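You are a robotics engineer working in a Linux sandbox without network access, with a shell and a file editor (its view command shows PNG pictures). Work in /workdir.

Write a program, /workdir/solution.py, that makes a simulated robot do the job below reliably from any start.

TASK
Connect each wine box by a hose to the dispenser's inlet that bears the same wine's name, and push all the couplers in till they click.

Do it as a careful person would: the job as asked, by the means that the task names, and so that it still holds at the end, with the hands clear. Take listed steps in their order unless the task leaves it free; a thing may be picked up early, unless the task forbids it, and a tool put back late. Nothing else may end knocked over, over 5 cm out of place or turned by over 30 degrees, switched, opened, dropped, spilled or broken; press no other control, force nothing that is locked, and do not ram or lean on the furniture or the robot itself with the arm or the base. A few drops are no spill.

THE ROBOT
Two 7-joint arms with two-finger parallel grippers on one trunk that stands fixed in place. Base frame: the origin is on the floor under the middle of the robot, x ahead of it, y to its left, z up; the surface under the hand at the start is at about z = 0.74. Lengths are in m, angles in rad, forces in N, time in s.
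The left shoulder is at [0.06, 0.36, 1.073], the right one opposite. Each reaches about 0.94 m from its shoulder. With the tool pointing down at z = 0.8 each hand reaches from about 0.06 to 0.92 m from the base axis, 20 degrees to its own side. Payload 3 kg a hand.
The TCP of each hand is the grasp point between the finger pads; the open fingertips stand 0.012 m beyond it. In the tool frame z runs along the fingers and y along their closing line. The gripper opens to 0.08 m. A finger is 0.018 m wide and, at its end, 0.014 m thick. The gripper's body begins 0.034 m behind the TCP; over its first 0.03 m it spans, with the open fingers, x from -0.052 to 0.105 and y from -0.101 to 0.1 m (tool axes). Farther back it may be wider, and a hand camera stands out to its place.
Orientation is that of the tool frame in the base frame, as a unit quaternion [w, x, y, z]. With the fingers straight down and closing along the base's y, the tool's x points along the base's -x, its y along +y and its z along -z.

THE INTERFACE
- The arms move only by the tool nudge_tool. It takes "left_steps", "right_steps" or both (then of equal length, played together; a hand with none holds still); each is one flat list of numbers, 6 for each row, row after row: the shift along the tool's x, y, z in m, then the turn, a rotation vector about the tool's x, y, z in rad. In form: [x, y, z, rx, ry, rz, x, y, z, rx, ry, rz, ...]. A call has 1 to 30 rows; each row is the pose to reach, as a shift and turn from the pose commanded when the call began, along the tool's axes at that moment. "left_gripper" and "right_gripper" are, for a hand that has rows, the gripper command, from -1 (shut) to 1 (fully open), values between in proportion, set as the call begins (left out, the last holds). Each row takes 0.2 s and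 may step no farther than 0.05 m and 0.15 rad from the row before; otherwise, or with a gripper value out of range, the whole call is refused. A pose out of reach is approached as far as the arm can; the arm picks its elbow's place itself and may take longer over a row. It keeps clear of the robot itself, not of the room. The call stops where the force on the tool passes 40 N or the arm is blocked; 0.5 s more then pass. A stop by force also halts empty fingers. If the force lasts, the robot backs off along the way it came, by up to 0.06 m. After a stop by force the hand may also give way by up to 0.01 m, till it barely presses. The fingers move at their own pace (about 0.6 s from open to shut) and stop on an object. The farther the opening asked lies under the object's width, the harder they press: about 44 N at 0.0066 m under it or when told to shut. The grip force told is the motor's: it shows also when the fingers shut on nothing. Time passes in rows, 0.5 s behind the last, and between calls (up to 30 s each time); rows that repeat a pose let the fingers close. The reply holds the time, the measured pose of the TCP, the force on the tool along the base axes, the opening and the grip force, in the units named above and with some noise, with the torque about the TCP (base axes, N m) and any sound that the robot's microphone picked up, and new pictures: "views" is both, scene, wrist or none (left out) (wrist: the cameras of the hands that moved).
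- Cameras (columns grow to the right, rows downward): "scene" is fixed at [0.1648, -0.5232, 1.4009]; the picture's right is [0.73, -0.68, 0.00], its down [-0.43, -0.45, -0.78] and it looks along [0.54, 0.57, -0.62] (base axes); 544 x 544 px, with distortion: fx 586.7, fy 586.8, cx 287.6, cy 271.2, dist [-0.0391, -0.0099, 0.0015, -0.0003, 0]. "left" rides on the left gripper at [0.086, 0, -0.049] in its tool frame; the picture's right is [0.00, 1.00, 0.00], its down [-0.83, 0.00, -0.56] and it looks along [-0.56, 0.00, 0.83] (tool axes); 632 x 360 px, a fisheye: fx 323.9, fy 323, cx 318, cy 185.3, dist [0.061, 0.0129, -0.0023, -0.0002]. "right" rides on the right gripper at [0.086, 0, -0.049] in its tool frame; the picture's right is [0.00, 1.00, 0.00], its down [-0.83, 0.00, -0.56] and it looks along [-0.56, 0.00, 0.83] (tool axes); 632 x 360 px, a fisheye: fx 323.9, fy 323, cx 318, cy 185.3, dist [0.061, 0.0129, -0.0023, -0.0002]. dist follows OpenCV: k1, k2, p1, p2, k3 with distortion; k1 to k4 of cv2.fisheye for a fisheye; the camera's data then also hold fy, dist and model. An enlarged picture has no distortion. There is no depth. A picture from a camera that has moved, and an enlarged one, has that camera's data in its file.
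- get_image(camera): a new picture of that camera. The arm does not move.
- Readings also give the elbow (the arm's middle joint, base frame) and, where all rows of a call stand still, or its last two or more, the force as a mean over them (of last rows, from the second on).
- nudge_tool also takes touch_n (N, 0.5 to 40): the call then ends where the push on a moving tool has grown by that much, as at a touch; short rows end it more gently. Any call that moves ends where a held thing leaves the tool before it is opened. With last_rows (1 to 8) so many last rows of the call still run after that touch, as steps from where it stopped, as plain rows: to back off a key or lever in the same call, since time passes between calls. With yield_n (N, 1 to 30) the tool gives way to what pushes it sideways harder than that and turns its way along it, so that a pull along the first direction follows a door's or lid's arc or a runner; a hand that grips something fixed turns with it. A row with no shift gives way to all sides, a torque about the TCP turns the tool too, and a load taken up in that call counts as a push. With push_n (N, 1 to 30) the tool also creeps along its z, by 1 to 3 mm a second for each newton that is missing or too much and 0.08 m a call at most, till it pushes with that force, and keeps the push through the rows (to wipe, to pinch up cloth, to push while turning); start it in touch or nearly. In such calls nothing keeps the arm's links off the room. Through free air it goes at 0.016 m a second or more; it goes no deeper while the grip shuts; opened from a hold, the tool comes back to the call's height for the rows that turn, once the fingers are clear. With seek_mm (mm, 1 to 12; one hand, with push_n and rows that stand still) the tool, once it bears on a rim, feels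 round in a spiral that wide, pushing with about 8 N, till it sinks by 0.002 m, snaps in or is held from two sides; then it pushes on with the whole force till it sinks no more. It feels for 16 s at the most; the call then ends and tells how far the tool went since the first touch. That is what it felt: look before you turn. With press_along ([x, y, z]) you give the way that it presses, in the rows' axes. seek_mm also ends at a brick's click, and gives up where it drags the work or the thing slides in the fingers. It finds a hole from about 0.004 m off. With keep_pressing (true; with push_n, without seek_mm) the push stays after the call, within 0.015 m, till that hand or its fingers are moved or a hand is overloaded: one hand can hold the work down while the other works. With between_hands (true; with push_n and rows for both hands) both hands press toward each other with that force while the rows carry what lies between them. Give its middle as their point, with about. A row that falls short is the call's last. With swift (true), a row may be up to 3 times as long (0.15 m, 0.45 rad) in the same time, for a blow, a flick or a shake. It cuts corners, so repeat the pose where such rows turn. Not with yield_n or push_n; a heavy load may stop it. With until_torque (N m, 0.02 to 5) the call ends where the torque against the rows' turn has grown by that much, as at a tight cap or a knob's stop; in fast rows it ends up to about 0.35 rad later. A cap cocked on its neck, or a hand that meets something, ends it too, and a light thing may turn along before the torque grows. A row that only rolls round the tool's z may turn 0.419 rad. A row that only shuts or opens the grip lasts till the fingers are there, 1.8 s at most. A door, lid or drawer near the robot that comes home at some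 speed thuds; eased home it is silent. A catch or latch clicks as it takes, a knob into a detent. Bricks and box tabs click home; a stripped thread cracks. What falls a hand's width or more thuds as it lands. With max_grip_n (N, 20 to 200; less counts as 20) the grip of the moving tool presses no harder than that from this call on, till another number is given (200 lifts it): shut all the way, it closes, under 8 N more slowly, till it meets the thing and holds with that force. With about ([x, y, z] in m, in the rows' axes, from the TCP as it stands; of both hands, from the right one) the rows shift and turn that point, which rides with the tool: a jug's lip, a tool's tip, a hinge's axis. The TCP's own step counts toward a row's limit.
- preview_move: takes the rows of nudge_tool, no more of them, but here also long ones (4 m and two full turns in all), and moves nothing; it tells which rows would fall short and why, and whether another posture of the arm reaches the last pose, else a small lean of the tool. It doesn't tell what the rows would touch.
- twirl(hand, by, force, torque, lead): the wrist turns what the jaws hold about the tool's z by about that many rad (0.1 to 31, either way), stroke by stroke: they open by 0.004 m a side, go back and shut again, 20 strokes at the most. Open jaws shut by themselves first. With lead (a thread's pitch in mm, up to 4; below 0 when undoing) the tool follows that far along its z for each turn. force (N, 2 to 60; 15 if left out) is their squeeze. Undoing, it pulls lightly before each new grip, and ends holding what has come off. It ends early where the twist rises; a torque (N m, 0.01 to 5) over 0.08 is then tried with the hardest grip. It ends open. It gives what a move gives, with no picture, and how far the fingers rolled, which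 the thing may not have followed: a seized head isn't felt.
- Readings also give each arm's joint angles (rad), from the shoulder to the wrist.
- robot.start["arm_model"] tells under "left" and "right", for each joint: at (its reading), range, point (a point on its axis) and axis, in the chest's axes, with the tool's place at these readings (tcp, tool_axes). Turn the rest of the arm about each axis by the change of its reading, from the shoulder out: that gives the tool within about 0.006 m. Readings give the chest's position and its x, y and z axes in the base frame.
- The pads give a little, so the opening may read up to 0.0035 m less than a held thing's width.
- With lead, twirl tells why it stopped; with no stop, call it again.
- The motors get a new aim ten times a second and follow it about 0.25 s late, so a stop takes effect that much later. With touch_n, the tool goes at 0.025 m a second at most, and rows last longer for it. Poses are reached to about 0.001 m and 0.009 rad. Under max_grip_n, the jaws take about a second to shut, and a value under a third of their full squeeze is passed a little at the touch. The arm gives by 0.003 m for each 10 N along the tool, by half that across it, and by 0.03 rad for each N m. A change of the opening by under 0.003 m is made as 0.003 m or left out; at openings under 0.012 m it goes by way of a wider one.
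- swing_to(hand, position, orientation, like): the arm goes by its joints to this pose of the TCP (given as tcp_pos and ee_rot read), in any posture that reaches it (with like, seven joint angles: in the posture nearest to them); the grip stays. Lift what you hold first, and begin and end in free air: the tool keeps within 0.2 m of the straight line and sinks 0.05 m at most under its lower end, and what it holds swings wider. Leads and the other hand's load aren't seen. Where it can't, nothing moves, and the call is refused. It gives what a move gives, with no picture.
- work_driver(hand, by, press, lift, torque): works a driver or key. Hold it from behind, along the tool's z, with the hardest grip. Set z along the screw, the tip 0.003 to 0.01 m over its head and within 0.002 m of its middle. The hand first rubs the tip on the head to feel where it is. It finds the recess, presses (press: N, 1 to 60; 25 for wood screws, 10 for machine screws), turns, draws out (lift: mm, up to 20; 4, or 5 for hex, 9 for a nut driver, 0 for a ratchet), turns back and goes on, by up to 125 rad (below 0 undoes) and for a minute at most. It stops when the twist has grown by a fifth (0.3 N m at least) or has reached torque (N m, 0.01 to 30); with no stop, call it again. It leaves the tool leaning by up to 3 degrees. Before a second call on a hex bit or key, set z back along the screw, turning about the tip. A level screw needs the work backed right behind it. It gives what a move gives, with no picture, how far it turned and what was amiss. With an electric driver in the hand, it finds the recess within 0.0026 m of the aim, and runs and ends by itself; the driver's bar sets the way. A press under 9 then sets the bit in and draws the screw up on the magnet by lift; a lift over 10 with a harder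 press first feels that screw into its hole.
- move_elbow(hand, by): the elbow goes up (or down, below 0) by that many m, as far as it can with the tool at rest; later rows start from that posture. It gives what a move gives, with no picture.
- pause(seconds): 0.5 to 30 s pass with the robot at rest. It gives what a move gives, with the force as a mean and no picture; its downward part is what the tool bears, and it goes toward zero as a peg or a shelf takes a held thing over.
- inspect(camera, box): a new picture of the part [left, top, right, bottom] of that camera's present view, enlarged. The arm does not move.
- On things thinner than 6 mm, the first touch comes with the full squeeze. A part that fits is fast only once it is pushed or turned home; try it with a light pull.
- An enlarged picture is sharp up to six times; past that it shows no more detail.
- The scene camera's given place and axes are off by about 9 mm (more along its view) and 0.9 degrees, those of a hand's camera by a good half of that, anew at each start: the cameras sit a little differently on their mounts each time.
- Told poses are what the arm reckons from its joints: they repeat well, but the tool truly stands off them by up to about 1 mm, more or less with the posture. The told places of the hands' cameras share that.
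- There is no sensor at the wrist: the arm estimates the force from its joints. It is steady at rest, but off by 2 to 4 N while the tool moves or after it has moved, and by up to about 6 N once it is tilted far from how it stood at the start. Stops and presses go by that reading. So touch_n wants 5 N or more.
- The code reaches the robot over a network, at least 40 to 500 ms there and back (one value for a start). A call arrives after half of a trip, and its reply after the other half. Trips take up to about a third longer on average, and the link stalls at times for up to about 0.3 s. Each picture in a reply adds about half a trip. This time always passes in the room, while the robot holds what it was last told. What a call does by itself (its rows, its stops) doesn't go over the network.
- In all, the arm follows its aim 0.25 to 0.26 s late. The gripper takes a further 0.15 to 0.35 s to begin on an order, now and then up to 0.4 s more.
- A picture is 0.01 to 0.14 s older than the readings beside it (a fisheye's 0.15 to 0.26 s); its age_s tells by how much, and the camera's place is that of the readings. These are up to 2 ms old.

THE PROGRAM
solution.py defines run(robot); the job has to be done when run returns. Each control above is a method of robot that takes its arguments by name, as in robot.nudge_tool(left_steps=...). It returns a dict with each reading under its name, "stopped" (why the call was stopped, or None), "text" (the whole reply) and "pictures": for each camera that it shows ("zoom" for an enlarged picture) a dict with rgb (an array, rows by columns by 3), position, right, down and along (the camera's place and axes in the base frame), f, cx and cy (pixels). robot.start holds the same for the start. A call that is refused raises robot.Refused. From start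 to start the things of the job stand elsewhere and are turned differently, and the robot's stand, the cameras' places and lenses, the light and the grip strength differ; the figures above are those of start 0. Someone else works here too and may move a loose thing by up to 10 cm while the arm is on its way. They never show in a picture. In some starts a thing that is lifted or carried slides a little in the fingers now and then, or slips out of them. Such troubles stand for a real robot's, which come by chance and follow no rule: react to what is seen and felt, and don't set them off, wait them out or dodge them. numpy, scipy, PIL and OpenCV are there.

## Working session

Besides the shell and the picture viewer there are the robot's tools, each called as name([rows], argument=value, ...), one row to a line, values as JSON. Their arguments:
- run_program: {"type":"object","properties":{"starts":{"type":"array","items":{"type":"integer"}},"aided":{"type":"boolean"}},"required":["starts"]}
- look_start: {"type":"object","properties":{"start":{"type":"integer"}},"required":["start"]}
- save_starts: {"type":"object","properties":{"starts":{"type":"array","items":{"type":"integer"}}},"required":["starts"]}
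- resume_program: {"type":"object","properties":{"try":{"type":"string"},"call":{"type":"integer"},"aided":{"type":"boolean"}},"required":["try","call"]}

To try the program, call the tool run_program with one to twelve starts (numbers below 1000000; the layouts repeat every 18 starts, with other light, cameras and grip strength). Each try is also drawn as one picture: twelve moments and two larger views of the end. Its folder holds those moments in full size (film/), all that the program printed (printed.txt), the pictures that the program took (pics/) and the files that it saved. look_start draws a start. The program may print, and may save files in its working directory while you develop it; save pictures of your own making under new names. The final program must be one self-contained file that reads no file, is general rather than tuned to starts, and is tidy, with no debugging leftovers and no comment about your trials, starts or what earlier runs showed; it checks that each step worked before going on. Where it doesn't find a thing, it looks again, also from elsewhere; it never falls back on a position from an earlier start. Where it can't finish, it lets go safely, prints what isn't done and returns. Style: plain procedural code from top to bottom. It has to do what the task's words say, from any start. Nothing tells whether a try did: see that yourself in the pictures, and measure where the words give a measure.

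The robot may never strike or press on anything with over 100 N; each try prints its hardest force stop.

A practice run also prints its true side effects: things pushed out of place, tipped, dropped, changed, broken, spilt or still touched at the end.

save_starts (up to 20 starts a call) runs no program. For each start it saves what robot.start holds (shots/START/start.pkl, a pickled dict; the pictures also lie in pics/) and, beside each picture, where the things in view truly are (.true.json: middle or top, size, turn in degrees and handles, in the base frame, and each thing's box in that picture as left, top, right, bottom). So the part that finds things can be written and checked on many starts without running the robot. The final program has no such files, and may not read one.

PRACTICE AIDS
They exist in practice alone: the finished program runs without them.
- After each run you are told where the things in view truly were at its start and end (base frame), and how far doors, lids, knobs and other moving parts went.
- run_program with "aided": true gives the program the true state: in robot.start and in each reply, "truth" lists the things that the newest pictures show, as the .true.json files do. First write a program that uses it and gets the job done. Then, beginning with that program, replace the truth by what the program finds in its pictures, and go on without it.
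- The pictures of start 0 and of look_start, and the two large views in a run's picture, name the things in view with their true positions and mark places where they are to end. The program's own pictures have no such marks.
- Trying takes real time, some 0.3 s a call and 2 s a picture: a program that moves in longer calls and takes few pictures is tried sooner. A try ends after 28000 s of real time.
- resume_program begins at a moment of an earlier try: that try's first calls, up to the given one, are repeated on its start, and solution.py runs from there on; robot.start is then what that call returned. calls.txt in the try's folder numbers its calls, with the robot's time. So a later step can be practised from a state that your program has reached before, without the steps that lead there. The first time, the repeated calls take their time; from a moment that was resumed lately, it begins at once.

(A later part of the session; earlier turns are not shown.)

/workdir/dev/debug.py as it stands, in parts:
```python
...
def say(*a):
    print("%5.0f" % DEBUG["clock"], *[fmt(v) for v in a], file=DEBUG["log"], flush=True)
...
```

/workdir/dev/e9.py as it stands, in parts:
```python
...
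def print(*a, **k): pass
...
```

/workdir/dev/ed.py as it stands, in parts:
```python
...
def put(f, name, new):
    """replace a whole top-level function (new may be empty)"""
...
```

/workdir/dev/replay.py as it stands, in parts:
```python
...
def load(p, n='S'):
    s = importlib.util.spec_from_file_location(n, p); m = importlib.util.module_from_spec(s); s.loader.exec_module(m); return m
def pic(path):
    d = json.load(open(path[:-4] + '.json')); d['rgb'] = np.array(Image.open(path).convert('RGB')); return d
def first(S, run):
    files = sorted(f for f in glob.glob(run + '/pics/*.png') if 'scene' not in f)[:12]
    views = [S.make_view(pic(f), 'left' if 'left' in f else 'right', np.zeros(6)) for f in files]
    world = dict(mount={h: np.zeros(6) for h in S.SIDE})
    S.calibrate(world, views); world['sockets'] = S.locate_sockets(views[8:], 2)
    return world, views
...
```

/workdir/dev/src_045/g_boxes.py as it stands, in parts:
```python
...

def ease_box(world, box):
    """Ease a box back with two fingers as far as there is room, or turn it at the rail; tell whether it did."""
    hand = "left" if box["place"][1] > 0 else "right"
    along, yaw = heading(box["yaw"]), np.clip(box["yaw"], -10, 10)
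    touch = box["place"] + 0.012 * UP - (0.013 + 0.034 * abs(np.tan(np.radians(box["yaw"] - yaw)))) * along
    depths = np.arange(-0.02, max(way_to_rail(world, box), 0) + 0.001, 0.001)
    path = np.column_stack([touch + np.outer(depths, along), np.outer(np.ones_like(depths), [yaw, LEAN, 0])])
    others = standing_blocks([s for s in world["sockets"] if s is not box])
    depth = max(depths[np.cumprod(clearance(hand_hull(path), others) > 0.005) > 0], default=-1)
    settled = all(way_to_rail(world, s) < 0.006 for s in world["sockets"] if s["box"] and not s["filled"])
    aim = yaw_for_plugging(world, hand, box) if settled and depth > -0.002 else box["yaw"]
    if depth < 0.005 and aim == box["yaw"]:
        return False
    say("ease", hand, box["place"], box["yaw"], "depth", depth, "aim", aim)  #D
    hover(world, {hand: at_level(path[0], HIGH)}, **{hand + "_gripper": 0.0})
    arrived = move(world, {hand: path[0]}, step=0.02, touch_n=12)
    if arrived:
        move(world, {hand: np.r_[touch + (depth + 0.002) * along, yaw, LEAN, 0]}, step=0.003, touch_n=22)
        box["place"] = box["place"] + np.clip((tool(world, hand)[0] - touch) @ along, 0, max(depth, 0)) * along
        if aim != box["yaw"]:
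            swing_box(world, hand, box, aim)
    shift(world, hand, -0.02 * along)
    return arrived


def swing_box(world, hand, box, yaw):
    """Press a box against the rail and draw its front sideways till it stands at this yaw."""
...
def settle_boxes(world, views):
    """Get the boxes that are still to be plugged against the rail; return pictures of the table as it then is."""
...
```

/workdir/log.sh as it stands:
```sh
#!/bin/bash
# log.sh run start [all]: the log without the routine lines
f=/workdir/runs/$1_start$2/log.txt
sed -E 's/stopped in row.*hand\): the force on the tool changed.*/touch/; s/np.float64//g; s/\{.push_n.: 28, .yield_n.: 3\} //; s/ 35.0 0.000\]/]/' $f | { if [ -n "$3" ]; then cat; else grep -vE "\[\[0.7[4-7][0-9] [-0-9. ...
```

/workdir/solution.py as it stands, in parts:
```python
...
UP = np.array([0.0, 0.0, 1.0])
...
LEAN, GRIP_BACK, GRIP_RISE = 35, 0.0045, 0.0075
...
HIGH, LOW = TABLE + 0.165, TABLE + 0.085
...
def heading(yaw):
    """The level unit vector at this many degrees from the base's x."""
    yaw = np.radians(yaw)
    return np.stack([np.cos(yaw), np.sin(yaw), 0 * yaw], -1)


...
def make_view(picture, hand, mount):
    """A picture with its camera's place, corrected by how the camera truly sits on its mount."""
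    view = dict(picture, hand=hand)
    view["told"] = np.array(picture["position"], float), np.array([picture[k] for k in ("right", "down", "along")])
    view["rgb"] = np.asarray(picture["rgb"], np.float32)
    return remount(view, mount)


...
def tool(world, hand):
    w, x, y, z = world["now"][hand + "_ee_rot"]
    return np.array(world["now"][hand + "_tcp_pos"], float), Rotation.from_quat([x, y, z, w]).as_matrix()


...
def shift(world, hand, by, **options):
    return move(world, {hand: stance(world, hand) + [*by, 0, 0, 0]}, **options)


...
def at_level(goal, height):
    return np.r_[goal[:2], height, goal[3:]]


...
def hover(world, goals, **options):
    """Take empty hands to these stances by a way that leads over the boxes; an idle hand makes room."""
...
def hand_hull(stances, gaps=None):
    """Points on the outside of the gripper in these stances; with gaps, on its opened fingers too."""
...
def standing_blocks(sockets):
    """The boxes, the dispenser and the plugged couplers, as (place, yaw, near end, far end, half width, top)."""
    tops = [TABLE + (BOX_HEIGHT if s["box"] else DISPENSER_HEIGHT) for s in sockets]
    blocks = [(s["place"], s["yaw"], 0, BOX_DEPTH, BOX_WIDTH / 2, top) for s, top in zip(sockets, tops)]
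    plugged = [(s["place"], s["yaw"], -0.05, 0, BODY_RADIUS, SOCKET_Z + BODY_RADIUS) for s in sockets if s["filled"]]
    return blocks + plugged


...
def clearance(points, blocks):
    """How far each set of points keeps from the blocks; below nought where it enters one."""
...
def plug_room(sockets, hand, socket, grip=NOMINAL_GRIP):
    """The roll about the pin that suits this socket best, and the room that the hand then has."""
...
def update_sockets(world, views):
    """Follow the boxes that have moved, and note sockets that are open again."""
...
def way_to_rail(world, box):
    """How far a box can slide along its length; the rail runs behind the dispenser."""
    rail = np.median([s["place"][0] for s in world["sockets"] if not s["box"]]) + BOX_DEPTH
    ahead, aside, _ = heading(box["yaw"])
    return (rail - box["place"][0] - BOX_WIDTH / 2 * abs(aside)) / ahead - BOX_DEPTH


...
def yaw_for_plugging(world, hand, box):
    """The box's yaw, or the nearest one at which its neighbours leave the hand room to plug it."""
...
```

run_program(starts=[731001,731002,731003,731004,731005,731006,731007,731008,731009,731010,731011,731012], aided=false)

```text
start 731001: the program ran to its end; ended at 1977 s after 802 calls; force stops 1, the hardest at 40 N; side effects: none; picture: runs/046_start731001/film.png
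truly, at the start (base frame, m): wine hose middle [0.586, -0.004, 0.745]; hose coupler middle [0.602, 0.291, 0.749], turned -8.0 degrees; hose coupler middle [0.596, -0.299, 0.749], turned 2.0 degrees; wine hose middle [0.582, 0.071, 0.746]; hose coupler middle [0.575, 0.365, 0.749], turned -3.0 degrees; hose coupler middle [0.648, -0.216, 0.749], turned 20.0 degrees; wine hose middle [0.668, 0.04, 0.744]; hose coupler middle [0.675, 0.337, 0.749], turned -1.0 degrees; hose coupler middle [0.666, -0.257, 0.749], turned 2.0 degrees; wine hose middle [0.701, 0.111, 0.744]; hose coupler middle [0.694, 0.408, 0.749], turned 1.0 degrees; hose coupler middle [0.708, -0.185, 0.749], turned 1.0 degrees; red wine box middle [0.868, 0.271, 0.807], turned -86.0 degrees; tawny wine box middle [0.817, -0.323, 0.807], turned -98.0 degrees
truly, at the end (base frame, m): wine hose middle [0.634, -0.037, 0.762]; hose coupler middle [0.776, 0.085, 0.79], turned -83.0 degrees; hose coupler middle [0.777, -0.174, 0.79], turned 92.0 degrees; wine hose middle [0.632, -0.175, 0.763]; hose coupler middle [0.776, -0.055, 0.789], turned -80.0 degrees; hose coupler middle [0.773, -0.319, 0.79], turned 84.0 degrees; wine hose middle [0.61, 0.196, 0.759]; hose coupler middle [0.627, 0.465, 0.749], turned -32.0 degrees; hose coupler middle [0.776, 0.015, 0.79], turned 93.0 degrees; wine hose middle [0.625, 0.189, 0.762]; hose coupler middle [0.774, 0.264, 0.79], turned -82.0 degrees; hose coupler middle [0.776, 0.154, 0.79], turned 101.0 degrees; red wine box middle [0.873, 0.271, 0.807], turned -86.0 degrees; rose wine box middle [0.876, -0.175, 0.807], turned -90.0 degrees; tawny wine box middle [0.871, -0.331, 0.807], turned -97.0 degrees; white wine box middle [0.863, 0.438, 0.807], turned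 -62.0 degrees
Not done: the box at y = 0.40 m is not connected to its inlet.

start 731002: the program ran to its end; ended at 964 s after 326 calls; force stops 0; side effects: none; picture: runs/046_start731002/film.png
truly, at the start (base frame, m): wine hose middle [0.579, -0.028, 0.744]; hose coupler middle [0.594, 0.269, 0.749], turned -3.0 degrees; hose coupler middle [0.565, -0.324, 0.749], turned -3.0 degrees; wine hose middle [0.61, 0.112, 0.745]; hose coupler middle [0.612, 0.409, 0.749], turned 2.0 degrees; hose coupler middle [0.64, -0.182, 0.749], turned 2.0 degrees; wine hose middle [0.645, -0.022, 0.744]; hose coupler middle [0.648, 0.27, 0.749], turned 9.0 degrees; hose coupler middle [0.615, -0.314, 0.749], turned 0.0 degrees; wine hose middle [0.748, 0.15, 0.744]; hose coupler middle [0.743, 0.447, 0.749], turned 1.0 degrees; hose coupler middle [0.754, -0.146, 0.749], turned 1.0 degrees; rose wine box middle [0.866, -0.187, 0.807], turned -90.0 degrees
truly, at the end (base frame, m): wine hose middle [0.632, -0.174, 0.764]; hose coupler middle [0.776, -0.055, 0.79], turned -87.0 degrees; hose coupler middle [0.776, -0.313, 0.79], turned 89.0 degrees; wine hose middle [0.659, 0.216, 0.773]; hose coupler middle [0.775, 0.411, 0.79], turned -94.0 degrees; hose coupler middle [0.776, 0.015, 0.79], turned 91.0 degrees; wine hose middle [0.637, -0.057, 0.762]; hose coupler middle [0.776, 0.085, 0.79], turned -87.0 degrees; hose coupler middle [0.777, -0.187, 0.79], turned 93.0 degrees; wine hose middle [0.625, 0.208, 0.762]; hose coupler middle [0.774, 0.28, 0.79], turned -93.0 degrees; hose coupler middle [0.776, 0.154, 0.79], turned 126.0 degrees; red wine box middle [0.872, 0.272, 0.807], turned -95.0 degrees; rose wine box middle [0.876, -0.187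, 0.807], turned -90.0 degrees; tawny wine box middle [0.874, -0.316, 0.807], turned -92.0 degrees; white wine box middle [0.874, 0.406, 0.807], turned -93.0 degrees
Done: every box is connected to its inlet, and each coupler has clicked.

start 731003: the program ran to its end; ended at 885 s after 334 calls; force stops 2, the hardest at 42 N; side effects: none; picture: runs/046_start731003/film.png
truly, at the start (base frame, m): wine hose middle [0.577, -0.09, 0.744]; hose coupler middle [0.585, 0.206, 0.749], turned -1.0 degrees; hose coupler middle [0.569, -0.386, 0.749], turned -1.0 degrees; wine hose middle [0.613, 0.0, 0.744]; hose coupler middle [0.598, 0.296, 0.749], turned 3.0 degrees; hose coupler middle [0.628, -0.296, 0.749], turned 3.0 degrees; wine hose middle [0.713, -0.107, 0.744]; hose coupler middle [0.664, 0.182, 0.749], turned 14.0 degrees; hose coupler middle [0.679, -0.394, 0.749], turned -23.0 degrees; wine hose middle [0.69, -0.087, 0.745]; hose coupler middle [0.729, 0.207, 0.749], turned -6.0 degrees; hose coupler middle [0.638, -0.379, 0.749], turned -12.0 degrees; rose wine box middle [0.849, -0.271, 0.807], turned -86.0 degrees; tawny wine box middle [0.875, -0.41, 0.807], turned -90.0 degrees
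truly, at the end (base frame, m): wine hose middle [0.633, -0.277, 0.765]; hose coupler middle [0.776, -0.155, 0.79], turned -88.0 degrees; hose coupler middle [0.777, -0.41, 0.79], turned 90.0 degrees; wine hose middle [0.652, 0.104, 0.77]; hose coupler middle [0.772, 0.304, 0.79], turned -80.0 degrees; hose coupler middle [0.776, -0.085, 0.79], turned 92.0 degrees; wine hose middle [0.628, 0.11, 0.761]; hose coupler middle [0.777, 0.168, 0.79], turned -88.0 degrees; hose coupler middle [0.776, 0.054, 0.789], turned 97.0 degrees; wine hose middle [0.633, -0.145, 0.762]; hose coupler middle [0.776, -0.015, 0.789], turned -83.0 degrees; hose coupler middle [0.776, -0.271, 0.79], turned 96.0 degrees; rose wine box middle [0.874, -0.268, 0.807], turned -88.0 degrees; red wine box middle [0.876, 0.168, 0.807], turned -90.0 degrees; white wine box middle [0.869, 0.321, 0.807], turned -80.0 degrees; tawny wine box middle [0.876, -0.41, 0.807], turned -90.0 degrees
Done: every box is connected to its inlet, and each coupler has clicked.

start 731004: the program ran to its end; ended at 1040 s after 352 calls; force stops 0; side effects: none; picture: runs/046_start731004/film.png
truly, at the start (base frame, m): wine hose middle [0.594, 0.006, 0.744]; hose coupler middle [0.596, 0.302, 0.749], turned 0.0 degrees; hose coupler middle [0.591, -0.291, 0.749], turned 0.0 degrees; wine hose middle [0.648, 0.108, 0.744]; hose coupler middle [0.664, 0.404, 0.749], turned -3.0 degrees; hose coupler middle [0.634, -0.188, 0.749], turned -3.0 degrees; wine hose middle [0.662, 0.033, 0.744]; hose coupler middle [0.673, 0.329, 0.749], turned -2.0 degrees; hose coupler middle [0.652, -0.264, 0.749], turned -2.0 degrees; wine hose middle [0.721, 0.11, 0.744]; hose coupler middle [0.708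, 0.406, 0.749], turned 2.0 degrees; hose coupler middle [0.734, -0.186, 0.749], turned 2.0 degrees
truly, at the end (base frame, m): wine hose middle [0.633, -0.042, 0.762]; hose coupler middle [0.776, 0.085, 0.79], turned -87.0 degrees; hose coupler middle [0.776, -0.174, 0.789], turned 98.0 degrees; wine hose middle [0.653, 0.207, 0.771]; hose coupler middle [0.774, 0.403, 0.79], turned -85.0 degrees; hose coupler middle [0.776, 0.015, 0.79], turned 90.0 degrees; wine hose middle [0.634, -0.187, 0.764]; hose coupler middle [0.776, -0.055, 0.79], turned -87.0 degrees; hose coupler middle [0.777, -0.317, 0.79], turned 90.0 degrees; wine hose middle [0.626, 0.214, 0.762]; hose coupler middle [0.778, 0.281, 0.79], turned -89.0 degrees; hose coupler middle [0.776, 0.155, 0.79], turned -99.0 degrees; rose wine box middle [0.875, -0.172, 0.807], turned -89.0 degrees; red wine box middle [0.876, 0.281, 0.807], turned -90.0 degrees; tawny wine box middle [0.876, -0.318, 0.807], turned -90.0 degrees; white wine box middle [0.872, 0.412, 0.807], turned -85.0 degrees
Done: every box is connected to its inlet, and each coupler has clicked.

start 731005: the program ran to its end; ended at 909 s after 302 calls; force stops 0; side effects: none; picture: runs/046_start731005/film.png
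truly, at the start (base frame, m): wine hose middle [0.566, 0.055, 0.744]; hose coupler middle [0.575, 0.352, 0.749], turned -2.0 degrees; hose coupler middle [0.557, -0.241, 0.749], turned -2.0 degrees; wine hose middle [0.661, -0.022, 0.744]; hose coupler middle [0.612, 0.27, 0.749], turned 9.0 degrees; hose coupler middle [0.713, -0.314, 0.749], turned 5.0 degrees; wine hose middle [0.677, -0.066, 0.746]; hose coupler middle [0.689, 0.229, 0.749], turned 5.0 degrees; hose coupler middle [0.652, -0.361, 0.749], turned -2.0 degrees; wine hose middle [0.713, 0.159, 0.744]; hose coupler middle [0.708, 0.456, 0.749], turned 1.0 degrees; hose coupler middle [0.717, -0.137, 0.749], turned 1.0 degrees; red wine box middle [0.852, 0.283, 0.807], turned -91.0 degrees; tawny wine box middle [0.847, -0.298, 0.807], turned -89.0 degrees; rose wine box middle [0.875, -0.18, 0.807], turned -90.0 degrees; white wine box middle [0.867, 0.418, 0.807], turned -89.0 degrees
truly, at the end (base frame, m): wine hose middle [0.626, 0.221, 0.762]; hose coupler middle [0.777, 0.282, 0.79], turned -87.0 degrees; hose coupler middle [0.776, 0.154, 0.79], turned 132.0 degrees; wine hose middle [0.633, -0.171, 0.764]; hose coupler middle [0.776, -0.055, 0.79], turned -87.0 degrees; hose coupler middle [0.777, -0.296, 0.79], turned 94.0 degrees; wine hose middle [0.659, 0.214, 0.774]; hose coupler middle [0.777, 0.417, 0.79], turned -89.0 degrees; hose coupler middle [0.776, 0.015, 0.79], turned 91.0 degrees; wine hose middle [0.635, -0.053, 0.762]; hose coupler middle [0.776, 0.085, 0.79], turned -86.0 degrees; hose coupler middle [0.777, -0.18, 0.79], turned 91.0 degrees; rose wine box middle [0.876, -0.18, 0.807], turned -90.0 degrees; red wine box middle [0.876, 0.282, 0.807], turned -90.0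 degrees; tawny wine box middle [0.876, -0.296, 0.807], turned -90.0 degrees; white wine box middle [0.875, 0.418, 0.807], turned -89.0 degrees
Done: every box is connected to its inlet, and each coupler has clicked.

start 731006: the program ran to its end; ended at 889 s after 301 calls; force stops 0; side effects: none; picture: runs/046_start731006/film.png
truly, at the start (base frame, m): wine hose middle [0.613, -0.056, 0.744]; hose coupler middle [0.579, 0.239, 0.749], turned 7.0 degrees; hose coupler middle [0.65, -0.35, 0.749], turned 8.0 degrees; wine hose middle [0.645, 0.142, 0.744]; hose coupler middle [0.641, 0.438, 0.749], turned 0.0 degrees; hose coupler middle [0.674, -0.153, 0.749], turned 12.0 degrees; wine hose middle [0.72, -0.015, 0.745]; hose coupler middle [0.678, 0.276, 0.749], turned 18.0 degrees; hose coupler middle [0.726, -0.31, 0.749], turned 1.0 degrees; wine hose middle [0.74, 0.099, 0.745]; hose coupler middle [0.742, 0.396, 0.749], turned 1.0 degrees; hose coupler middle [0.75, -0.196, 0.749], turned 4.0 degrees; tawny wine box middle [0.847, -0.311, 0.807], turned -90.0 degrees; rose wine box middle [0.875, -0.18, 0.807], turned -90.0 degrees; red wine box middle [0.853, 0.265, 0.807], turned -90.0 degrees
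truly, at the end (base frame, m): wine hose middle [0.633, -0.175, 0.765]; hose coupler middle [0.776, -0.055, 0.79], turned -88.0 degrees; hose coupler middle [0.777, -0.31, 0.79], turned 90.0 degrees; wine hose middle [0.658, 0.213, 0.772]; hose coupler middle [0.778, 0.41, 0.79], turned -91.0 degrees; hose coupler middle [0.776, 0.015, 0.79], turned 90.0 degrees; wine hose middle [0.628, 0.215, 0.762]; hose coupler middle [0.777, 0.265, 0.79], turned -89.0 degrees; hose coupler middle [0.776, 0.155, 0.79], turned 94.0 degrees; wine hose middle [0.634, -0.054, 0.763]; hose coupler middle [0.776, 0.085, 0.789], turned -85.0 degrees; hose coupler middle [0.777, -0.18, 0.79], turned 91.0 degrees; rose wine box middle [0.876, -0.18, 0.807], turned -90.0 degrees; red wine box middle [0.876, 0.265, 0.807], turned -90.0 degrees; tawny wine box middle [0.876, -0.31, 0.807], turned -90.0 degrees; white wine box middle [0.876, 0.41, 0.807], turned -90.0 degrees
Done: every box is connected to its inlet, and each coupler has clicked.

start 731007: the program ran to its end; ended at 994 s after 341 calls; force stops 0; side effects: none; picture: runs/046_start731007/film.png
truly, at the start (base frame, m): wine hose middle [0.558, -0.078, 0.744]; hose coupler middle [0.559, 0.218, 0.749], turned 0.0 degrees; hose coupler middle [0.558, -0.375, 0.749], turned 0.0 degrees; wine hose middle [0.619, -0.087, 0.744]; hose coupler middle [0.606, 0.209, 0.749], turned 3.0 degrees; hose coupler middle [0.632, -0.383, 0.749], turned 3.0 degrees; wine hose middle [0.664, -0.001, 0.744]; hose coupler middle [0.667, 0.296, 0.749], turned -1.0 degrees; hose coupler middle [0.66, -0.297, 0.749], turned -1.0 degrees; wine hose middle [0.73, 0.041, 0.744]; hose coupler middle [0.757, 0.336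, 0.749], turned -5.0 degrees; hose coupler middle [0.703, -0.255, 0.749], turned -5.0 degrees; red wine box middle [0.849, 0.224, 0.807], turned -84.0 degrees; white wine box middle [0.875, 0.363, 0.807], turned -88.0 degrees; rose wine box middle [0.834, -0.232, 0.807], turned -95.0 degrees; tawny wine box middle [0.84, -0.382, 0.807], turned -101.0 degrees
truly, at the end (base frame, m): wine hose middle [0.632, -0.088, 0.763]; hose coupler middle [0.776, 0.035, 0.79], turned -87.0 degrees; hose coupler middle [0.774, -0.228, 0.79], turned 88.0 degrees; wine hose middle [0.632, -0.221, 0.764]; hose coupler middle [0.776, -0.105, 0.79], turned -87.0 degrees; hose coupler middle [0.771, -0.37, 0.79], turned 80.0 degrees; wine hose middle [0.657, 0.16, 0.773]; hose coupler middle [0.776, 0.36, 0.79], turned -89.0 degrees; hose coupler middle [0.776, -0.035, 0.79], turned 90.0 degrees; wine hose middle [0.626, 0.138, 0.762]; hose coupler middle [0.773, 0.217, 0.79], turned -83.0 degrees; hose coupler middle [0.776, 0.104, 0.79], turned 93.0 degrees; red wine box middle [0.871, 0.227, 0.807], turned -84.0 degrees; rose wine box middle [0.872, -0.236, 0.807], turned -94.0 degrees; white wine box middle [0.875, 0.363, 0.807], turned -88.0 degrees; tawny wine box middle [0.868, -0.387, 0.807], turned -100.0 degrees
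Done: every box is connected to its inlet, and each coupler has clicked.

start 731008: the program ran to its end; ended at 1061 s after 360 calls; force stops 0; side effects: none; picture: runs/046_start731008/film.png
truly, at the start (base frame, m): wine hose middle [0.634, -0.074, 0.744]; hose coupler middle [0.586, 0.219, 0.749], turned 9.0 degrees; hose coupler middle [0.682, -0.366, 0.749], turned 9.0 degrees; wine hose middle [0.589, 0.055, 0.744]; hose coupler middle [0.577, 0.351, 0.749], turned 2.0 degrees; hose coupler middle [0.602, -0.241, 0.749], turned 2.0 degrees; wine hose middle [0.66, 0.112, 0.744]; hose coupler middle [0.671, 0.408, 0.749], turned -2.0 degrees; hose coupler middle [0.648, -0.184, 0.749], turned -9.0 degrees; wine hose middle [0.711, 0.035, 0.744]; hose coupler middle [0.693, 0.331, 0.749], turned 3.0 degrees; hose coupler middle [0.728, -0.261, 0.749], turned 3.0 degrees; rose wine box middle [0.843, -0.178, 0.807], turned -88.0 degrees; tawny wine box middle [0.869, -0.311, 0.807], turned -94.0 degrees
truly, at the end (base frame, m): wine hose middle [0.63, -0.167, 0.765]; hose coupler middle [0.776, -0.055, 0.79], turned -90.0 degrees; hose coupler middle [0.774, -0.304, 0.79], turned -95.0 degrees; wine hose middle [0.635, -0.042, 0.763]; hose coupler middle [0.776, 0.085, 0.79], turned -85.0 degrees; hose coupler middle [0.777, -0.176, 0.79], turned 95.0 degrees; wine hose middle [0.658, 0.211, 0.773]; hose coupler middle [0.775, 0.416, 0.79], turned -86.0 degrees; hose coupler middle [0.776, 0.015, 0.79], turned 90.0 degrees; wine hose middle [0.626, 0.214, 0.762]; hose coupler middle [0.777, 0.275, 0.79], turned -88.0 degrees; hose coupler middle [0.776, 0.155, 0.79], turned 131.0 degrees; rose wine box middle [0.876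, -0.176, 0.807], turned -90.0 degrees; red wine box middle [0.875, 0.276, 0.807], turned -89.0 degrees; tawny wine box middle [0.873, -0.311, 0.807], turned -94.0 degrees; white wine box middle [0.873, 0.422, 0.807], turned -86.0 degrees
Done: every box is connected to its inlet, and each coupler has clicked.

start 731009: the program ran to its end; ended at 857 s after 308 calls; force stops 0; side effects: none; picture: runs/046_start731009/film.png
truly, at the start (base frame, m): wine hose middle [0.665, -0.082, 0.747]; hose coupler middle [0.741, 0.197, 0.749], turned -39.0 degrees; hose coupler middle [0.657, -0.376, 0.749], turned 1.0 degrees; wine hose middle [0.645, 0.124, 0.744]; hose coupler middle [0.648, 0.42, 0.749], turned -1.0 degrees; hose coupler middle [0.626, -0.171, 0.749], turned -9.0 degrees; wine hose middle [0.7, -0.005, 0.744]; hose coupler middle [0.661, 0.289, 0.749], turned 12.0 degrees; hose coupler middle [0.73, -0.3, 0.749], turned 5.0 degrees; wine hose middle [0.676, 0.08, 0.749]; hose coupler middle [0.689, 0.368, 0.749], turned -165.0 degrees; hose coupler middle [0.565, -0.189, 0.749], turned -31.0 degrees; tawny wine box middle [0.875, -0.31, 0.807], turned -90.0 degrees; rose wine box middle [0.869, -0.181, 0.807], turned -94.0 degrees; red wine box middle [0.865, 0.271, 0.807], turned -93.0 degrees; white wine box middle [0.848, 0.454, 0.807], turned -61.0 degrees
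truly, at the end (base frame, m): wine hose middle [0.652, 0.199, 0.774]; hose coupler middle [0.776, 0.412, 0.79], turned -62.0 degrees; hose coupler middle [0.776, 0.015, 0.79], turned 91.0 degrees; wine hose middle [0.634, -0.18, 0.763]; hose coupler middle [0.776, -0.055, 0.789], turned -85.0 degrees; hose coupler middle [0.777, -0.31, 0.79], turned 91.0 degrees; wine hose middle [0.633, -0.04, 0.762]; hose coupler middle [0.776, 0.085, 0.79], turned -87.0 degrees; hose coupler middle [0.774, -0.173, 0.79], turned 89.0 degrees; wine hose middle [0.625, 0.219, 0.766]; hose coupler middle [0.776, 0.273, 0.79], turned 89.0 degrees; hose coupler middle [0.776, 0.155, 0.79], turned 89.0 degrees; rose wine box middle [0.872, -0.181, 0.807], turned -95.0 degrees; red wine box middle [0.874, 0.269, 0.807], turned -92.0 degrees; tawny wine box middle [0.876, -0.31, 0.807], turned -90.0 degrees; white wine box middle [0.862, 0.458, 0.807], turned -62.0 degrees
Done: every box is connected to its inlet, and each coupler has clicked.

start 731010: the program ran to its end; ended at 1006 s after 327 calls; force stops 0; side effects: none; picture: runs/046_start731010/film.png
truly, at the start (base frame, m): wine hose middle [0.598, -0.015, 0.744]; hose coupler middle [0.584, 0.281, 0.749], turned 3.0 degrees; hose coupler middle [0.613, -0.311, 0.749], turned 3.0 degrees; wine hose middle [0.625, 0.144, 0.744]; hose coupler middle [0.605, 0.44, 0.749], turned 4.0 degrees; hose coupler middle [0.644, -0.152, 0.749], turned 4.0 degrees; wine hose middle [0.654, 0.066, 0.744]; hose coupler middle [0.644, 0.362, 0.749], turned 2.0 degrees; hose coupler middle [0.665, -0.23, 0.749], turned 2.0 degrees; wine hose middle [0.717, 0.107, 0.744]; hose coupler middle [0.699, 0.403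, 0.749], turned 3.0 degrees; hose coupler middle [0.735, -0.189, 0.749], turned 3.0 degrees; red wine box middle [0.861, 0.284, 0.807], turned -89.0 degrees; rose wine box middle [0.872, -0.173, 0.807], turned -85.0 degrees; tawny wine box middle [0.848, -0.337, 0.807], turned -125.0 degrees; white wine box middle [0.875, 0.41, 0.807], turned -89.0 degrees
truly, at the end (base frame, m): wine hose middle [0.633, -0.043, 0.763]; hose coupler middle [0.776, 0.085, 0.79], turned -88.0 degrees; hose coupler middle [0.775, -0.176, 0.79], turned 177.0 degrees; wine hose middle [0.634, -0.162, 0.764]; hose coupler middle [0.776, -0.055, 0.79], turned -88.0 degrees; hose coupler middle [0.772, -0.325, 0.79], turned 68.0 degrees; wine hose middle [0.657, 0.21, 0.772]; hose coupler middle [0.777, 0.408, 0.79], turned -89.0 degrees; hose coupler middle [0.776, 0.015, 0.79], turned 90.0 degrees; wine hose middle [0.626, 0.213, 0.762]; hose coupler middle [0.777, 0.284, 0.79], turned -89.0 degrees; hose coupler middle [0.776, 0.154, 0.79], turned 96.0 degrees; rose wine box middle [0.873, -0.171, 0.807], turned -87.0 degrees; red wine box middle [0.876, 0.284, 0.807], turned -90.0 degrees; tawny wine box middle [0.863, -0.364, 0.807], turned -113.0 degrees; white wine box middle [0.875, 0.41, 0.807], turned -89.0 degrees
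Done: every box is connected to its inlet, and each coupler has clicked.

start 731011: the program ran to its end; ended at 1017 s after 336 calls; force stops 0; side effects: none; picture: runs/046_start731011/film.png
truly, at the start (base frame, m): wine hose middle [0.6, -0.106, 0.744]; hose coupler middle [0.582, 0.188, 0.749], turned -1.0 degrees; hose coupler middle [0.633, -0.4, 0.749], turned 3.0 degrees; wine hose middle [0.615, 0.04, 0.745]; hose coupler middle [0.629, 0.335, 0.749], turned -1.0 degrees; hose coupler middle [0.567, -0.251, 0.749], turned -27.0 degrees; wine hose middle [0.672, 0.03, 0.744]; hose coupler middle [0.672, 0.326, 0.749], turned 0.0 degrees; hose coupler middle [0.672, -0.267, 0.749], turned 0.0 degrees; wine hose middle [0.703, 0.103, 0.744]; hose coupler middle [0.7, 0.399, 0.749], turned 0.0 degrees; hose coupler middle [0.705, -0.194, 0.749], turned 0.0 degrees; rose wine box middle [0.858, -0.181, 0.807], turned -89.0 degrees; red wine box middle [0.875, 0.28, 0.807], turned -90.0 degrees; white wine box middle [0.851, 0.398, 0.807], turned -90.0 degrees; tawny wine box middle [0.839, -0.344, 0.807], turned -108.0 degrees
truly, at the end (base frame, m): wine hose middle [0.654, 0.21, 0.772]; hose coupler middle [0.777, 0.398, 0.79], turned -92.0 degrees; hose coupler middle [0.776, 0.015, 0.79], turned 90.0 degrees; wine hose middle [0.636, -0.042, 0.762]; hose coupler middle [0.776, 0.085, 0.79], turned -88.0 degrees; hose coupler middle [0.777, -0.179, 0.79], turned 93.0 degrees; wine hose middle [0.632, -0.178, 0.763]; hose coupler middle [0.776, -0.055, 0.79], turned -89.0 degrees; hose coupler middle [0.771, -0.325, 0.79], turned 92.0 degrees; wine hose middle [0.626, 0.218, 0.762]; hose coupler middle [0.778, 0.28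, 0.79], turned -89.0 degrees; hose coupler middle [0.776, 0.155, 0.79], turned -93.0 degrees; rose wine box middle [0.876, -0.179, 0.807], turned -90.0 degrees; red wine box middle [0.876, 0.28, 0.807], turned -90.0 degrees; tawny wine box middle [0.867, -0.348, 0.807], turned -103.0 degrees; white wine box middle [0.876, 0.398, 0.807], turned -90.0 degrees
Done: every box is connected to its inlet, and each coupler has clicked.

start 731012: the program ran to its end; ended at 871 s after 307 calls; force stops 0; side effects: none; picture: runs/046_start731012/film.png
truly, at the start (base frame, m): wine hose middle [0.563, 0.081, 0.744]; hose coupler middle [0.565, 0.378, 0.749], turned 0.0 degrees; hose coupler middle [0.561, -0.215, 0.749], turned 0.0 degrees; wine hose middle [0.605, -0.036, 0.744]; hose coupler middle [0.63, 0.259, 0.749], turned -5.0 degrees; hose coupler middle [0.581, -0.332, 0.749], turned -5.0 degrees; wine hose middle [0.66, -0.08, 0.744]; hose coupler middle [0.681, 0.216, 0.749], turned -4.0 degrees; hose coupler middle [0.639, -0.376, 0.749], turned -4.0 degrees; wine hose middle [0.699, 0.061, 0.744]; hose coupler middle [0.708, 0.358, 0.749], turned -2.0 degrees; hose coupler middle [0.689, -0.235, 0.749], turned -2.0 degrees; red wine box middle [0.831, 0.273, 0.807], turned -87.0 degrees; rose wine box middle [0.875, -0.185, 0.807], turned -91.0 degrees; tawny wine box middle [0.857, -0.309, 0.807], turned -86.0 degrees; white wine box middle [0.833, 0.405, 0.807], turned -89.0 degrees
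truly, at the end (base frame, m): wine hose middle [0.635, -0.039, 0.762]; hose coupler middle [0.776, 0.085, 0.79], turned -88.0 degrees; hose coupler middle [0.777, -0.184, 0.79], turned 90.0 degrees; wine hose middle [0.634, -0.182, 0.764]; hose coupler middle [0.776, -0.055, 0.79], turned -88.0 degrees; hose coupler middle [0.775, -0.311, 0.79], turned 94.0 degrees; wine hose middle [0.657, 0.209, 0.772]; hose coupler middle [0.778, 0.406, 0.79], turned -90.0 degrees; hose coupler middle [0.776, 0.015, 0.79], turned 90.0 degrees; wine hose middle [0.626, 0.199, 0.762]; hose coupler middle [0.776, 0.272, 0.79], turned -87.0 degrees; hose coupler middle [0.776, 0.155, 0.79], turned 140.0 degrees; rose wine box middle [0.875, -0.185, 0.807], turned -91.0 degrees; red wine box middle [0.874, 0.276, 0.807], turned -88.0 degrees; tawny wine box middle [0.873, -0.306, 0.807], turned -87.0 degrees; white wine box middle [0.876, 0.406, 0.807], turned -90.0 degrees
Done: every box is connected to its inlet, and each coupler has clicked.
```

View /workdir/runs/046_start731001/film.png

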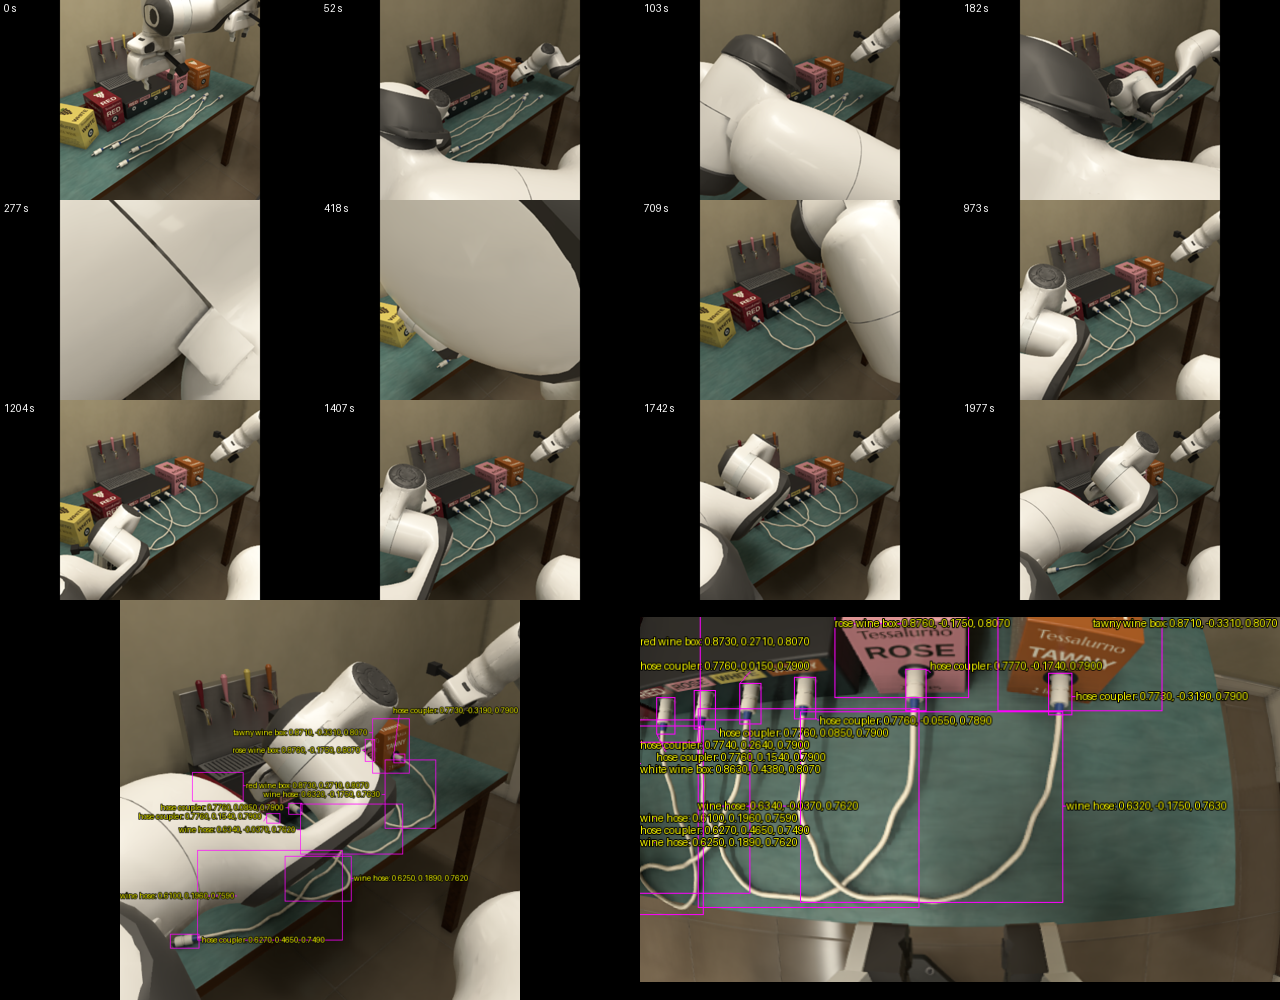

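```bash
cd /workdir && P=runs/046_start731001/pics; ls $P/*.png | xargs -n1 basename | sed 's/.png//; s/_left/L/; s/_right/R/; s/_zoom/Z/' | tr '\n' ' '; echo; W=150 ./log.sh 045 500007 all | grep -E "ease|plug left \[0.7[0-9]+ 0.[34]|!.*40" ; sed -n '290,400p' runs/046_start731001/calls.txt | awk '{printf "%s:%d:%s ", $1,$2,substr($4,1,1)}'
```

```text
000L 000R 000_scene 002L 003R 005L 006R 009L 010R 017L 018R 020L 021R 053L 054R 057L 066Z 074R 082R 084R 086R 089R 097Z 102Z 103R 104Z 118Z 119L 120Z 132L 133R 136R 143Z 151L 158L 160L 162L 170Z 174Z 175L 177Z 189Z 190R 191Z 205L 206R 208L 216Z 223R 229R 231R 233R 241Z 246Z 247L 248Z 260Z 261R 262Z 273L 274R 276L 284Z 291R 297R 299R 301R 309Z 313Z 314R 315Z 324L 331L 333L 340Z 343L 350L 352L 359Z 362L 369L 371L 378Z 381L 390L 391R 393L 395L 402Z 405L 412L 414L 421Z 424L 430L 432L 440Z 443L 449L 451L 458Z 462L 469L 470R 472L 474L 481Z 484L 491L 493L 500Z 503L 509L 511L 519Z 522L 528L 530L 537Z 540L 548L 549R 551L 553L 560Z 563L 569L 571L 579Z 582L 588L 590L 597Z 600L 607L 609L 616Z 619L 626L 627R 629L 631L 638Z 641L 648L 650L 657Z 660L 666L 668L 675Z 679L 685L 687L 694Z 697L 704L 705R 707L 709L 716Z 720L 726L 728L 735Z 738L 744L 746L 753Z 757L 763L 765L 772Z 775L 782L 783R 785L 787L 794Z 797L 804L 806L 813Z 816L 822L 824L 831Z 834L 840L 842L 850Z 853L 860L 861R 
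   30 ease right [0.732 -0.315 0.790] -7.5 depth 0.053 aim -7.5
   56 ease left [0.770 0.390 0.790] 29.0 depth 0.018 aim 29.0
   68 ease right [0.785 -0.177 0.790] -0.500 depth 0.005 aim -0.500
   81 ease left [0.785 0.398 0.790] 29.0 depth 0.000 aim 21.3
  913 plug left [0.784 0.416 0.790] roll -15 room 0.011
  934    ! left [[0.758 0.409 0.798 21.9 34.3 -17.9]] touch
290:798:n 291:798:g 292:801:n 293:806:n 294:808:n 295:809:n 296:810:n 297:812:n 298:812:i 299:816:n 300:822:n 301:823:g 302:829:n 303:833:n 304:834:n 305:835:n 306:838:n 307:838:g 308:840:n 309:840:g 310:842:n 311:848:n 312:850:n 313:852:n 314:853:n 315:854:n 316:854:i 317:858:n 318:865:n 319:865:g 320:872:n 321:875:n 322:876:n 323:877:n 324:880:n 325:881:g 326:882:n 327:882:g 328:885:n 329:891:n 330:892:n 331:894:n 332:895:n 333:897:n 334:897:i 335:900:n 336:907:n 337:907:g 338:914:n 339:917:n 340:918:n 341:919:n 342:922:n 343:924:s 344:927:n 345:927:g 346:927:g 347:930:n 348:930:g 349:932:n 350:932:g 351:934:n 352:940:n 353:942:n 354:944:n 355:945:n 356:947:n 357:947:i 358:951:n 359:957:n 360:957:g 361:964:n 362:967:n 363:969:n 364:970:n 365:973:n 366:973:g 367:975:n 368:975:g 369:977:n 370:983:n 371:985:n 372:987:n 373:988:n 374:990:n 375:990:i 376:994:n 377:1000:n 378:1000:g 379:1007:n 380:1010:n 381:1011:n 382:1013:n 383:1016:n 384:1016:g 385:1018:n 386:1018:g 387:1020:n 388:1026:n 389:1028:n 390:1029:n 391:1030:n 392:1032:n 393:1032:i 394:1036:n 395:1042:n 396:1042:g 397:1049:n 398:1053:n 399:1054:n 400:1055:n 
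```

```bash
cd /workdir && cat > /tmp/r6.py <<'EOF'
exec(open('/workdir/dev/replay.py').read())
S = load('/workdir/solution.py'); run = '/workdir/runs/046_start731001'
world, views = first(S, run)
def show(tag):
    box = max(world['sockets'], key=lambda s: s['place'][1])
    along, yaw = S.heading(box["yaw"]), np.clip(box["yaw"], -10, 10)
    touch = box["place"] + 0.012 * S.UP - (0.013 + 0.034 * abs(np.tan(np.radians(box["yaw"] - yaw)))) * along
    depths = np.arange(-0.02, max(S.way_to_rail(world, box), 0) + 0.001, 0.001)
    path = np.column_stack([touch + np.outer(depths, along), np.outer(np.ones_like(depths), [yaw, S.LEAN, 0])])
    others = S.standing_blocks([s for s in world["sockets"] if s is not box])
    cl = S.clearance(S.hand_hull(path), others)
    depth = max(depths[np.cumprod(cl > 0.005) > 0], default=-1)
    print(tag, box['place'], box['yaw'], 'to rail', np.array([S.way_to_rail(world, s) for s in world['sockets'] if s['box']]), 'depth %.3f'%depth, 'clear', cl[[0,-1]], 'aim', S.yaw_for_plugging(world,'left',box), 'room', S.plug_room(world['sockets'],'left',box))
show('first')
for a,b in ((53,54),(132,133),(205,206),(273,274),(390,391),(860,861)):
    vs=[S.make_view(pic(f'{run}/pics/{a:03d}_left.png'),'left',world['mount']['left']), S.make_view(pic(f'{run}/pics/{b:03d}_right.png'),'right',world['mount']['right'])]
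    if a==132:
        for s in world['sockets']:
            if 0.12<s['place'][1]<0.3: s['filled']=True
    S.update_sockets(world, vs); show(a)
for s in world['sockets']: print(s['place'], s['yaw'], s['box'], s['filled'])
import pickle; pickle.dump([{k:v for k,v in s.items() if k!='views'} for s in world['sockets']], open('/tmp/socks.pkl','wb'))
EOF
python3 /tmp/r6.py
```

```text
first [0.7707 0.3892 0.79  ] 29.0 to rail [0.0535 0.0185 0.0035 0.0048] depth 0.017 clear [0.0394 0.004 ] aim 19.333333333333332 room (np.int64(-21), np.float64(-0.006114034555013061))
53 [0.7878 0.3977 0.79  ] 26.5 to rail [-0.0001 -0.0026  0.0035 -0.0008] depth -0.003 clear [0.0215 0.0031] aim 19.433333333333334 room (np.int64(-21), np.float64(0.0011560474291404596))
132 [0.7879 0.3977 0.79  ] 26.5 to rail [ 0.0004 -0.0027  0.0036 -0.0006] depth -0.003 clear [0.0211 0.003 ] aim 19.433333333333334 room (np.int64(-21), np.float64(0.0010709681211189467))
205 [0.7879 0.3976 0.79  ] 27.0 to rail [ 0.0003 -0.0024  0.0036 -0.0005] depth -0.002 clear [0.0211 0.0032] aim 19.8 room (np.int64(-21), np.float64(0.0011098768471820633))
273 [0.7876 0.3976 0.79  ] 27.0 to rail [ 0.0002 -0.002   0.0036 -0.0006] depth -0.002 clear [0.0211 0.0035] aim 19.8 room (np.int64(-21), np.float64(0.001066312406786292))
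390 [0.7878 0.3977 0.79  ] 26.5 to rail [ 0.0002 -0.0025  0.0036 -0.0006] depth -0.003 clear [0.0211 0.0031] aim 19.433333333333334 room (np.int64(-21), np.float64(0.0011096234628757348))
860 [0.7876 0.3976 0.79  ] 27.0 to rail [ 0.0002 -0.0021  0.0036 -0.0006] depth -0.002 clear [0.0211 0.0035] aim 19.8 room (np.int64(-21), np.float64(0.0010844359170360113))
[ 0.7849 -0.3216  0.79  ] -7.0 True False
[0.7876 0.3976 0.79  ] 27.0 True False
[0.7837 0.2644 0.79  ] 3.5 True True
[ 0.7897 -0.1758  0.79  ] -1.0 True False
[ 0.7899 -0.0569  0.79  ] 0.0 False False
[0.79   0.0133 0.79  ] 0.0 False False
[0.79   0.0835 0.79  ] 0.0 False False
[0.79   0.1532 0.79  ] 0.0 False True
```

```bash
cd /workdir && cp solution.py dev/solution_046.py && python3 - <<'EOF'
exec(open('/workdir/dev/ed.py').read())
put('g_boxes.py', 'ease_box', '''
def pushing_room(world, box, touch):
    """How far a hand that touches a box in this stance can ease it back, till the rail or a neighbour is in the way."""
    depths = np.arange(-0.02, max(way_to_rail(world, box), 0) + 0.001, 0.001)
    path = touch + np.outer(depths, np.r_[heading(box["yaw"]), 0, 0, 0])
    others = standing_blocks([s for s in world["sockets"] if s is not box])
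    return max(depths[np.cumprod(clearance(hand_hull(path), others) > 0.005) > 0], default=-1)


def ease_box(world, box):
    """Ease a box back with two fingers as far as there is room, or turn it at the rail; tell whether it did."""
    hand = "left" if box["place"][1] > 0 else "right"
    along, yaw = heading(box["yaw"]), np.clip(box["yaw"], -10, 10)
    place = box["place"] + 0.012 * UP - (0.013 + 0.034 * abs(np.tan(np.radians(box["yaw"] - yaw)))) * along
    touch = max((np.r_[place, yaw, lean, 0] for lean in (LEAN, 48)), key=lambda t: pushing_room(world, box, t))
    depth, forward = pushing_room(world, box, touch), np.r_[along, 0, 0, 0]
    settled = all(way_to_rail(world, s) < 0.006 for s in world["sockets"] if s["box"] and not s["filled"])
    aim = yaw_for_plugging(world, hand, box) if settled and depth > -0.002 else box["yaw"]
    if depth < 0.005 and aim == box["yaw"]:
        return False
    say("ease", hand, box["place"], box["yaw"], "depth", depth, "aim", aim, "lean", touch[4])  #D
    hover(world, {hand: at_level(touch - 0.02 * forward, HIGH)}, **{hand + "_gripper": 0.0})
    arrived = move(world, {hand: touch - 0.02 * forward}, step=0.02, touch_n=12)
    if arrived:
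        move(world, {hand: touch + (depth + 0.002) * forward}, step=0.003, touch_n=22)
        box["place"] = box["place"] + np.clip((tool(world, hand)[0] - place) @ along, 0, max(depth, 0)) * along
        if aim != box["yaw"]:
            swing_box(world, hand, box, aim)
    shift(world, hand, -0.02 * along)
    return arrived
''')
EOF
./build.sh final && cat > dev/sweep.py <<'EOF'
exec(open('/workdir/dev/replay.py').read())
def corners(s):
    return np.array([s['place'] + a*S.heading(s['yaw']) + l*S.heading(s['yaw']+90) for a in np.linspace(0,.17,18) for l in (-.05,.05)])
def layout(rng):
    mid = rng.uniform(-.05,.05)
    socks = [dict(place=np.array([.79, mid+y, .79]), yaw=0., box=False, filled=False) for y in (-.105,-.035,.035,.105)]
    w = dict(sockets=socks)
    for side in (1,-1):
        y = .105
        for k in range(2):
            for _ in range(1000):
                yaw = side*(rng.uniform(-6,12) if k==0 else rng.uniform(-6,40))
                b = dict(place=np.array([.79, mid+side*(y+rng.uniform(.105,.16)), .79]), yaw=round(yaw*2)/2, box=True, filled=False)
                b['place'] = b['place'] + (S.way_to_rail(w,b)-rng.uniform(0,.055)*(rng.random()<.8))*S.heading(yaw)
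                if S.clearance(corners(b)[None], S.standing_blocks(socks))[0] > .002 and all(S.clearance(corners(o)[None], S.standing_blocks([b]))[0]>.002 for o in socks): break
            socks.append(b); y = side*(b['place'][1]-mid)
    return w
for path in sys.argv[1:]:
    S = load(path); rng = np.random.default_rng(0); res=[]
    st = {}
    S.hover = lambda *a, **k: True; S.shift = lambda *a, **k: True
    def move(world, goals, **k): st['at'] = list(goals.values())[0][:3]; return True
    S.move = move; S.tool = lambda w, h: (st['at'], np.eye(3)); S.nudge = lambda *a, **k: None
    S.look_over = lambda w: None
    def upd(w, v):
        for s in w['sockets']:
            if s['box']: s['place'] = s['place'] + np.r_[rng.normal(0,.0007,2),0]; s['yaw'] += rng.normal(0,.5)
    S.update_sockets = upd
    for n in range(250):
        rng = np.random.default_rng(n); w = layout(rng); before=[(s['place'].copy(), s['yaw']) for s in w['sockets']]
        S.settle_boxes(w, None)
        for s in w['sockets']: s['filled']=True
        for i,s in enumerate(w['sockets']):
            s['filled']=False
            hands = ['left' if s['place'][1]>0 else 'right'] if s['box'] else [['left','right','left','right'][i]]
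            room = S.plug_room(w['sockets'], hands[0], s)[1]; s['filled']=True
            c = lambda p,y: p+.085*S.heading(y)
            res.append((n,i,room,S.way_to_rail(w,s) if s['box'] else 0, before[i][1], s['yaw'], np.linalg.norm(c(*before[i])-c(s['place'],s['yaw']))))
    r=np.array(res); bad=r[(r[:,2]<.003)|(r[:,3]>.008)]
    print(path, 'layouts with too little room', len(set(r[r[:,2]<.003,0])), 'off the rail', len(set(r[r[:,3]>.008,0]))); print(bad[:12].round(3))
EOF
time python3 dev/sweep.py dev/solution_046.py solution.py
```

```text
1275 solution.py
dev/solution_046.py layouts with too little room 44 off the rail 21
[[  1.      5.      0.007   0.009  13.5    14.47    0.014]
 [  1.      7.     -0.007  -0.001 -30.5   -31.007   0.026]
 [  5.      7.     -0.004   0.014 -39.    -38.905   0.034]
 [  8.      5.      0.012   0.01   12.     10.921   0.011]
 [ 10.      7.      0.002   0.007 -28.5   -28.34    0.044]
 [ 13.      5.     -0.016   0.     37.5    38.301   0.001]
 [ 13.      7.      0.007   0.009 -14.    -15.465   0.013]
 [ 21.      5.     -0.017   0.     39.     38.849   0.001]
 [ 27.      5.     -0.009  -0.001  30.5    30.193   0.012]
 [ 27.      7.     -0.017   0.006 -35.5   -36.296   0.015]
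 [ 28.      5.      0.014   0.015   9.      9.567   0.037]
 [ 32.      5.      0.002  -0.002  38.5    38.437   0.002]]
solution.py layouts with too little room 12 off the rail 0
[[ 34.      0.      0.003   0.      0.      0.      0.   ]
 [ 53.      0.      0.003   0.      0.      0.      0.   ]
 [ 82.      3.      0.003   0.      0.      0.      0.   ]
 [ 93.      3.      0.003   0.      0.      0.      0.   ]
 [106.      3.      0.003   0.      0.      0.      0.   ]
 [126.      0.      0.003   0.      0.      0.      0.   ]
 [147.      3.      0.003   0.      0.      0.      0.   ]
 [150.      0.      0.003   0.      0.      0.      0.   ]
 [184.      0.      0.003   0.      0.      0.      0.   ]
 [201.      3.      0.003   0.      0.      0.      0.   ]
 [230.      0.      0.003   0.      0.      0.      0.   ]
 [239.      0.      0.003   0.      0.      0.      0.   ]]
real	0m56.340s
user	0m56.057s
sys	0m0.132s
```

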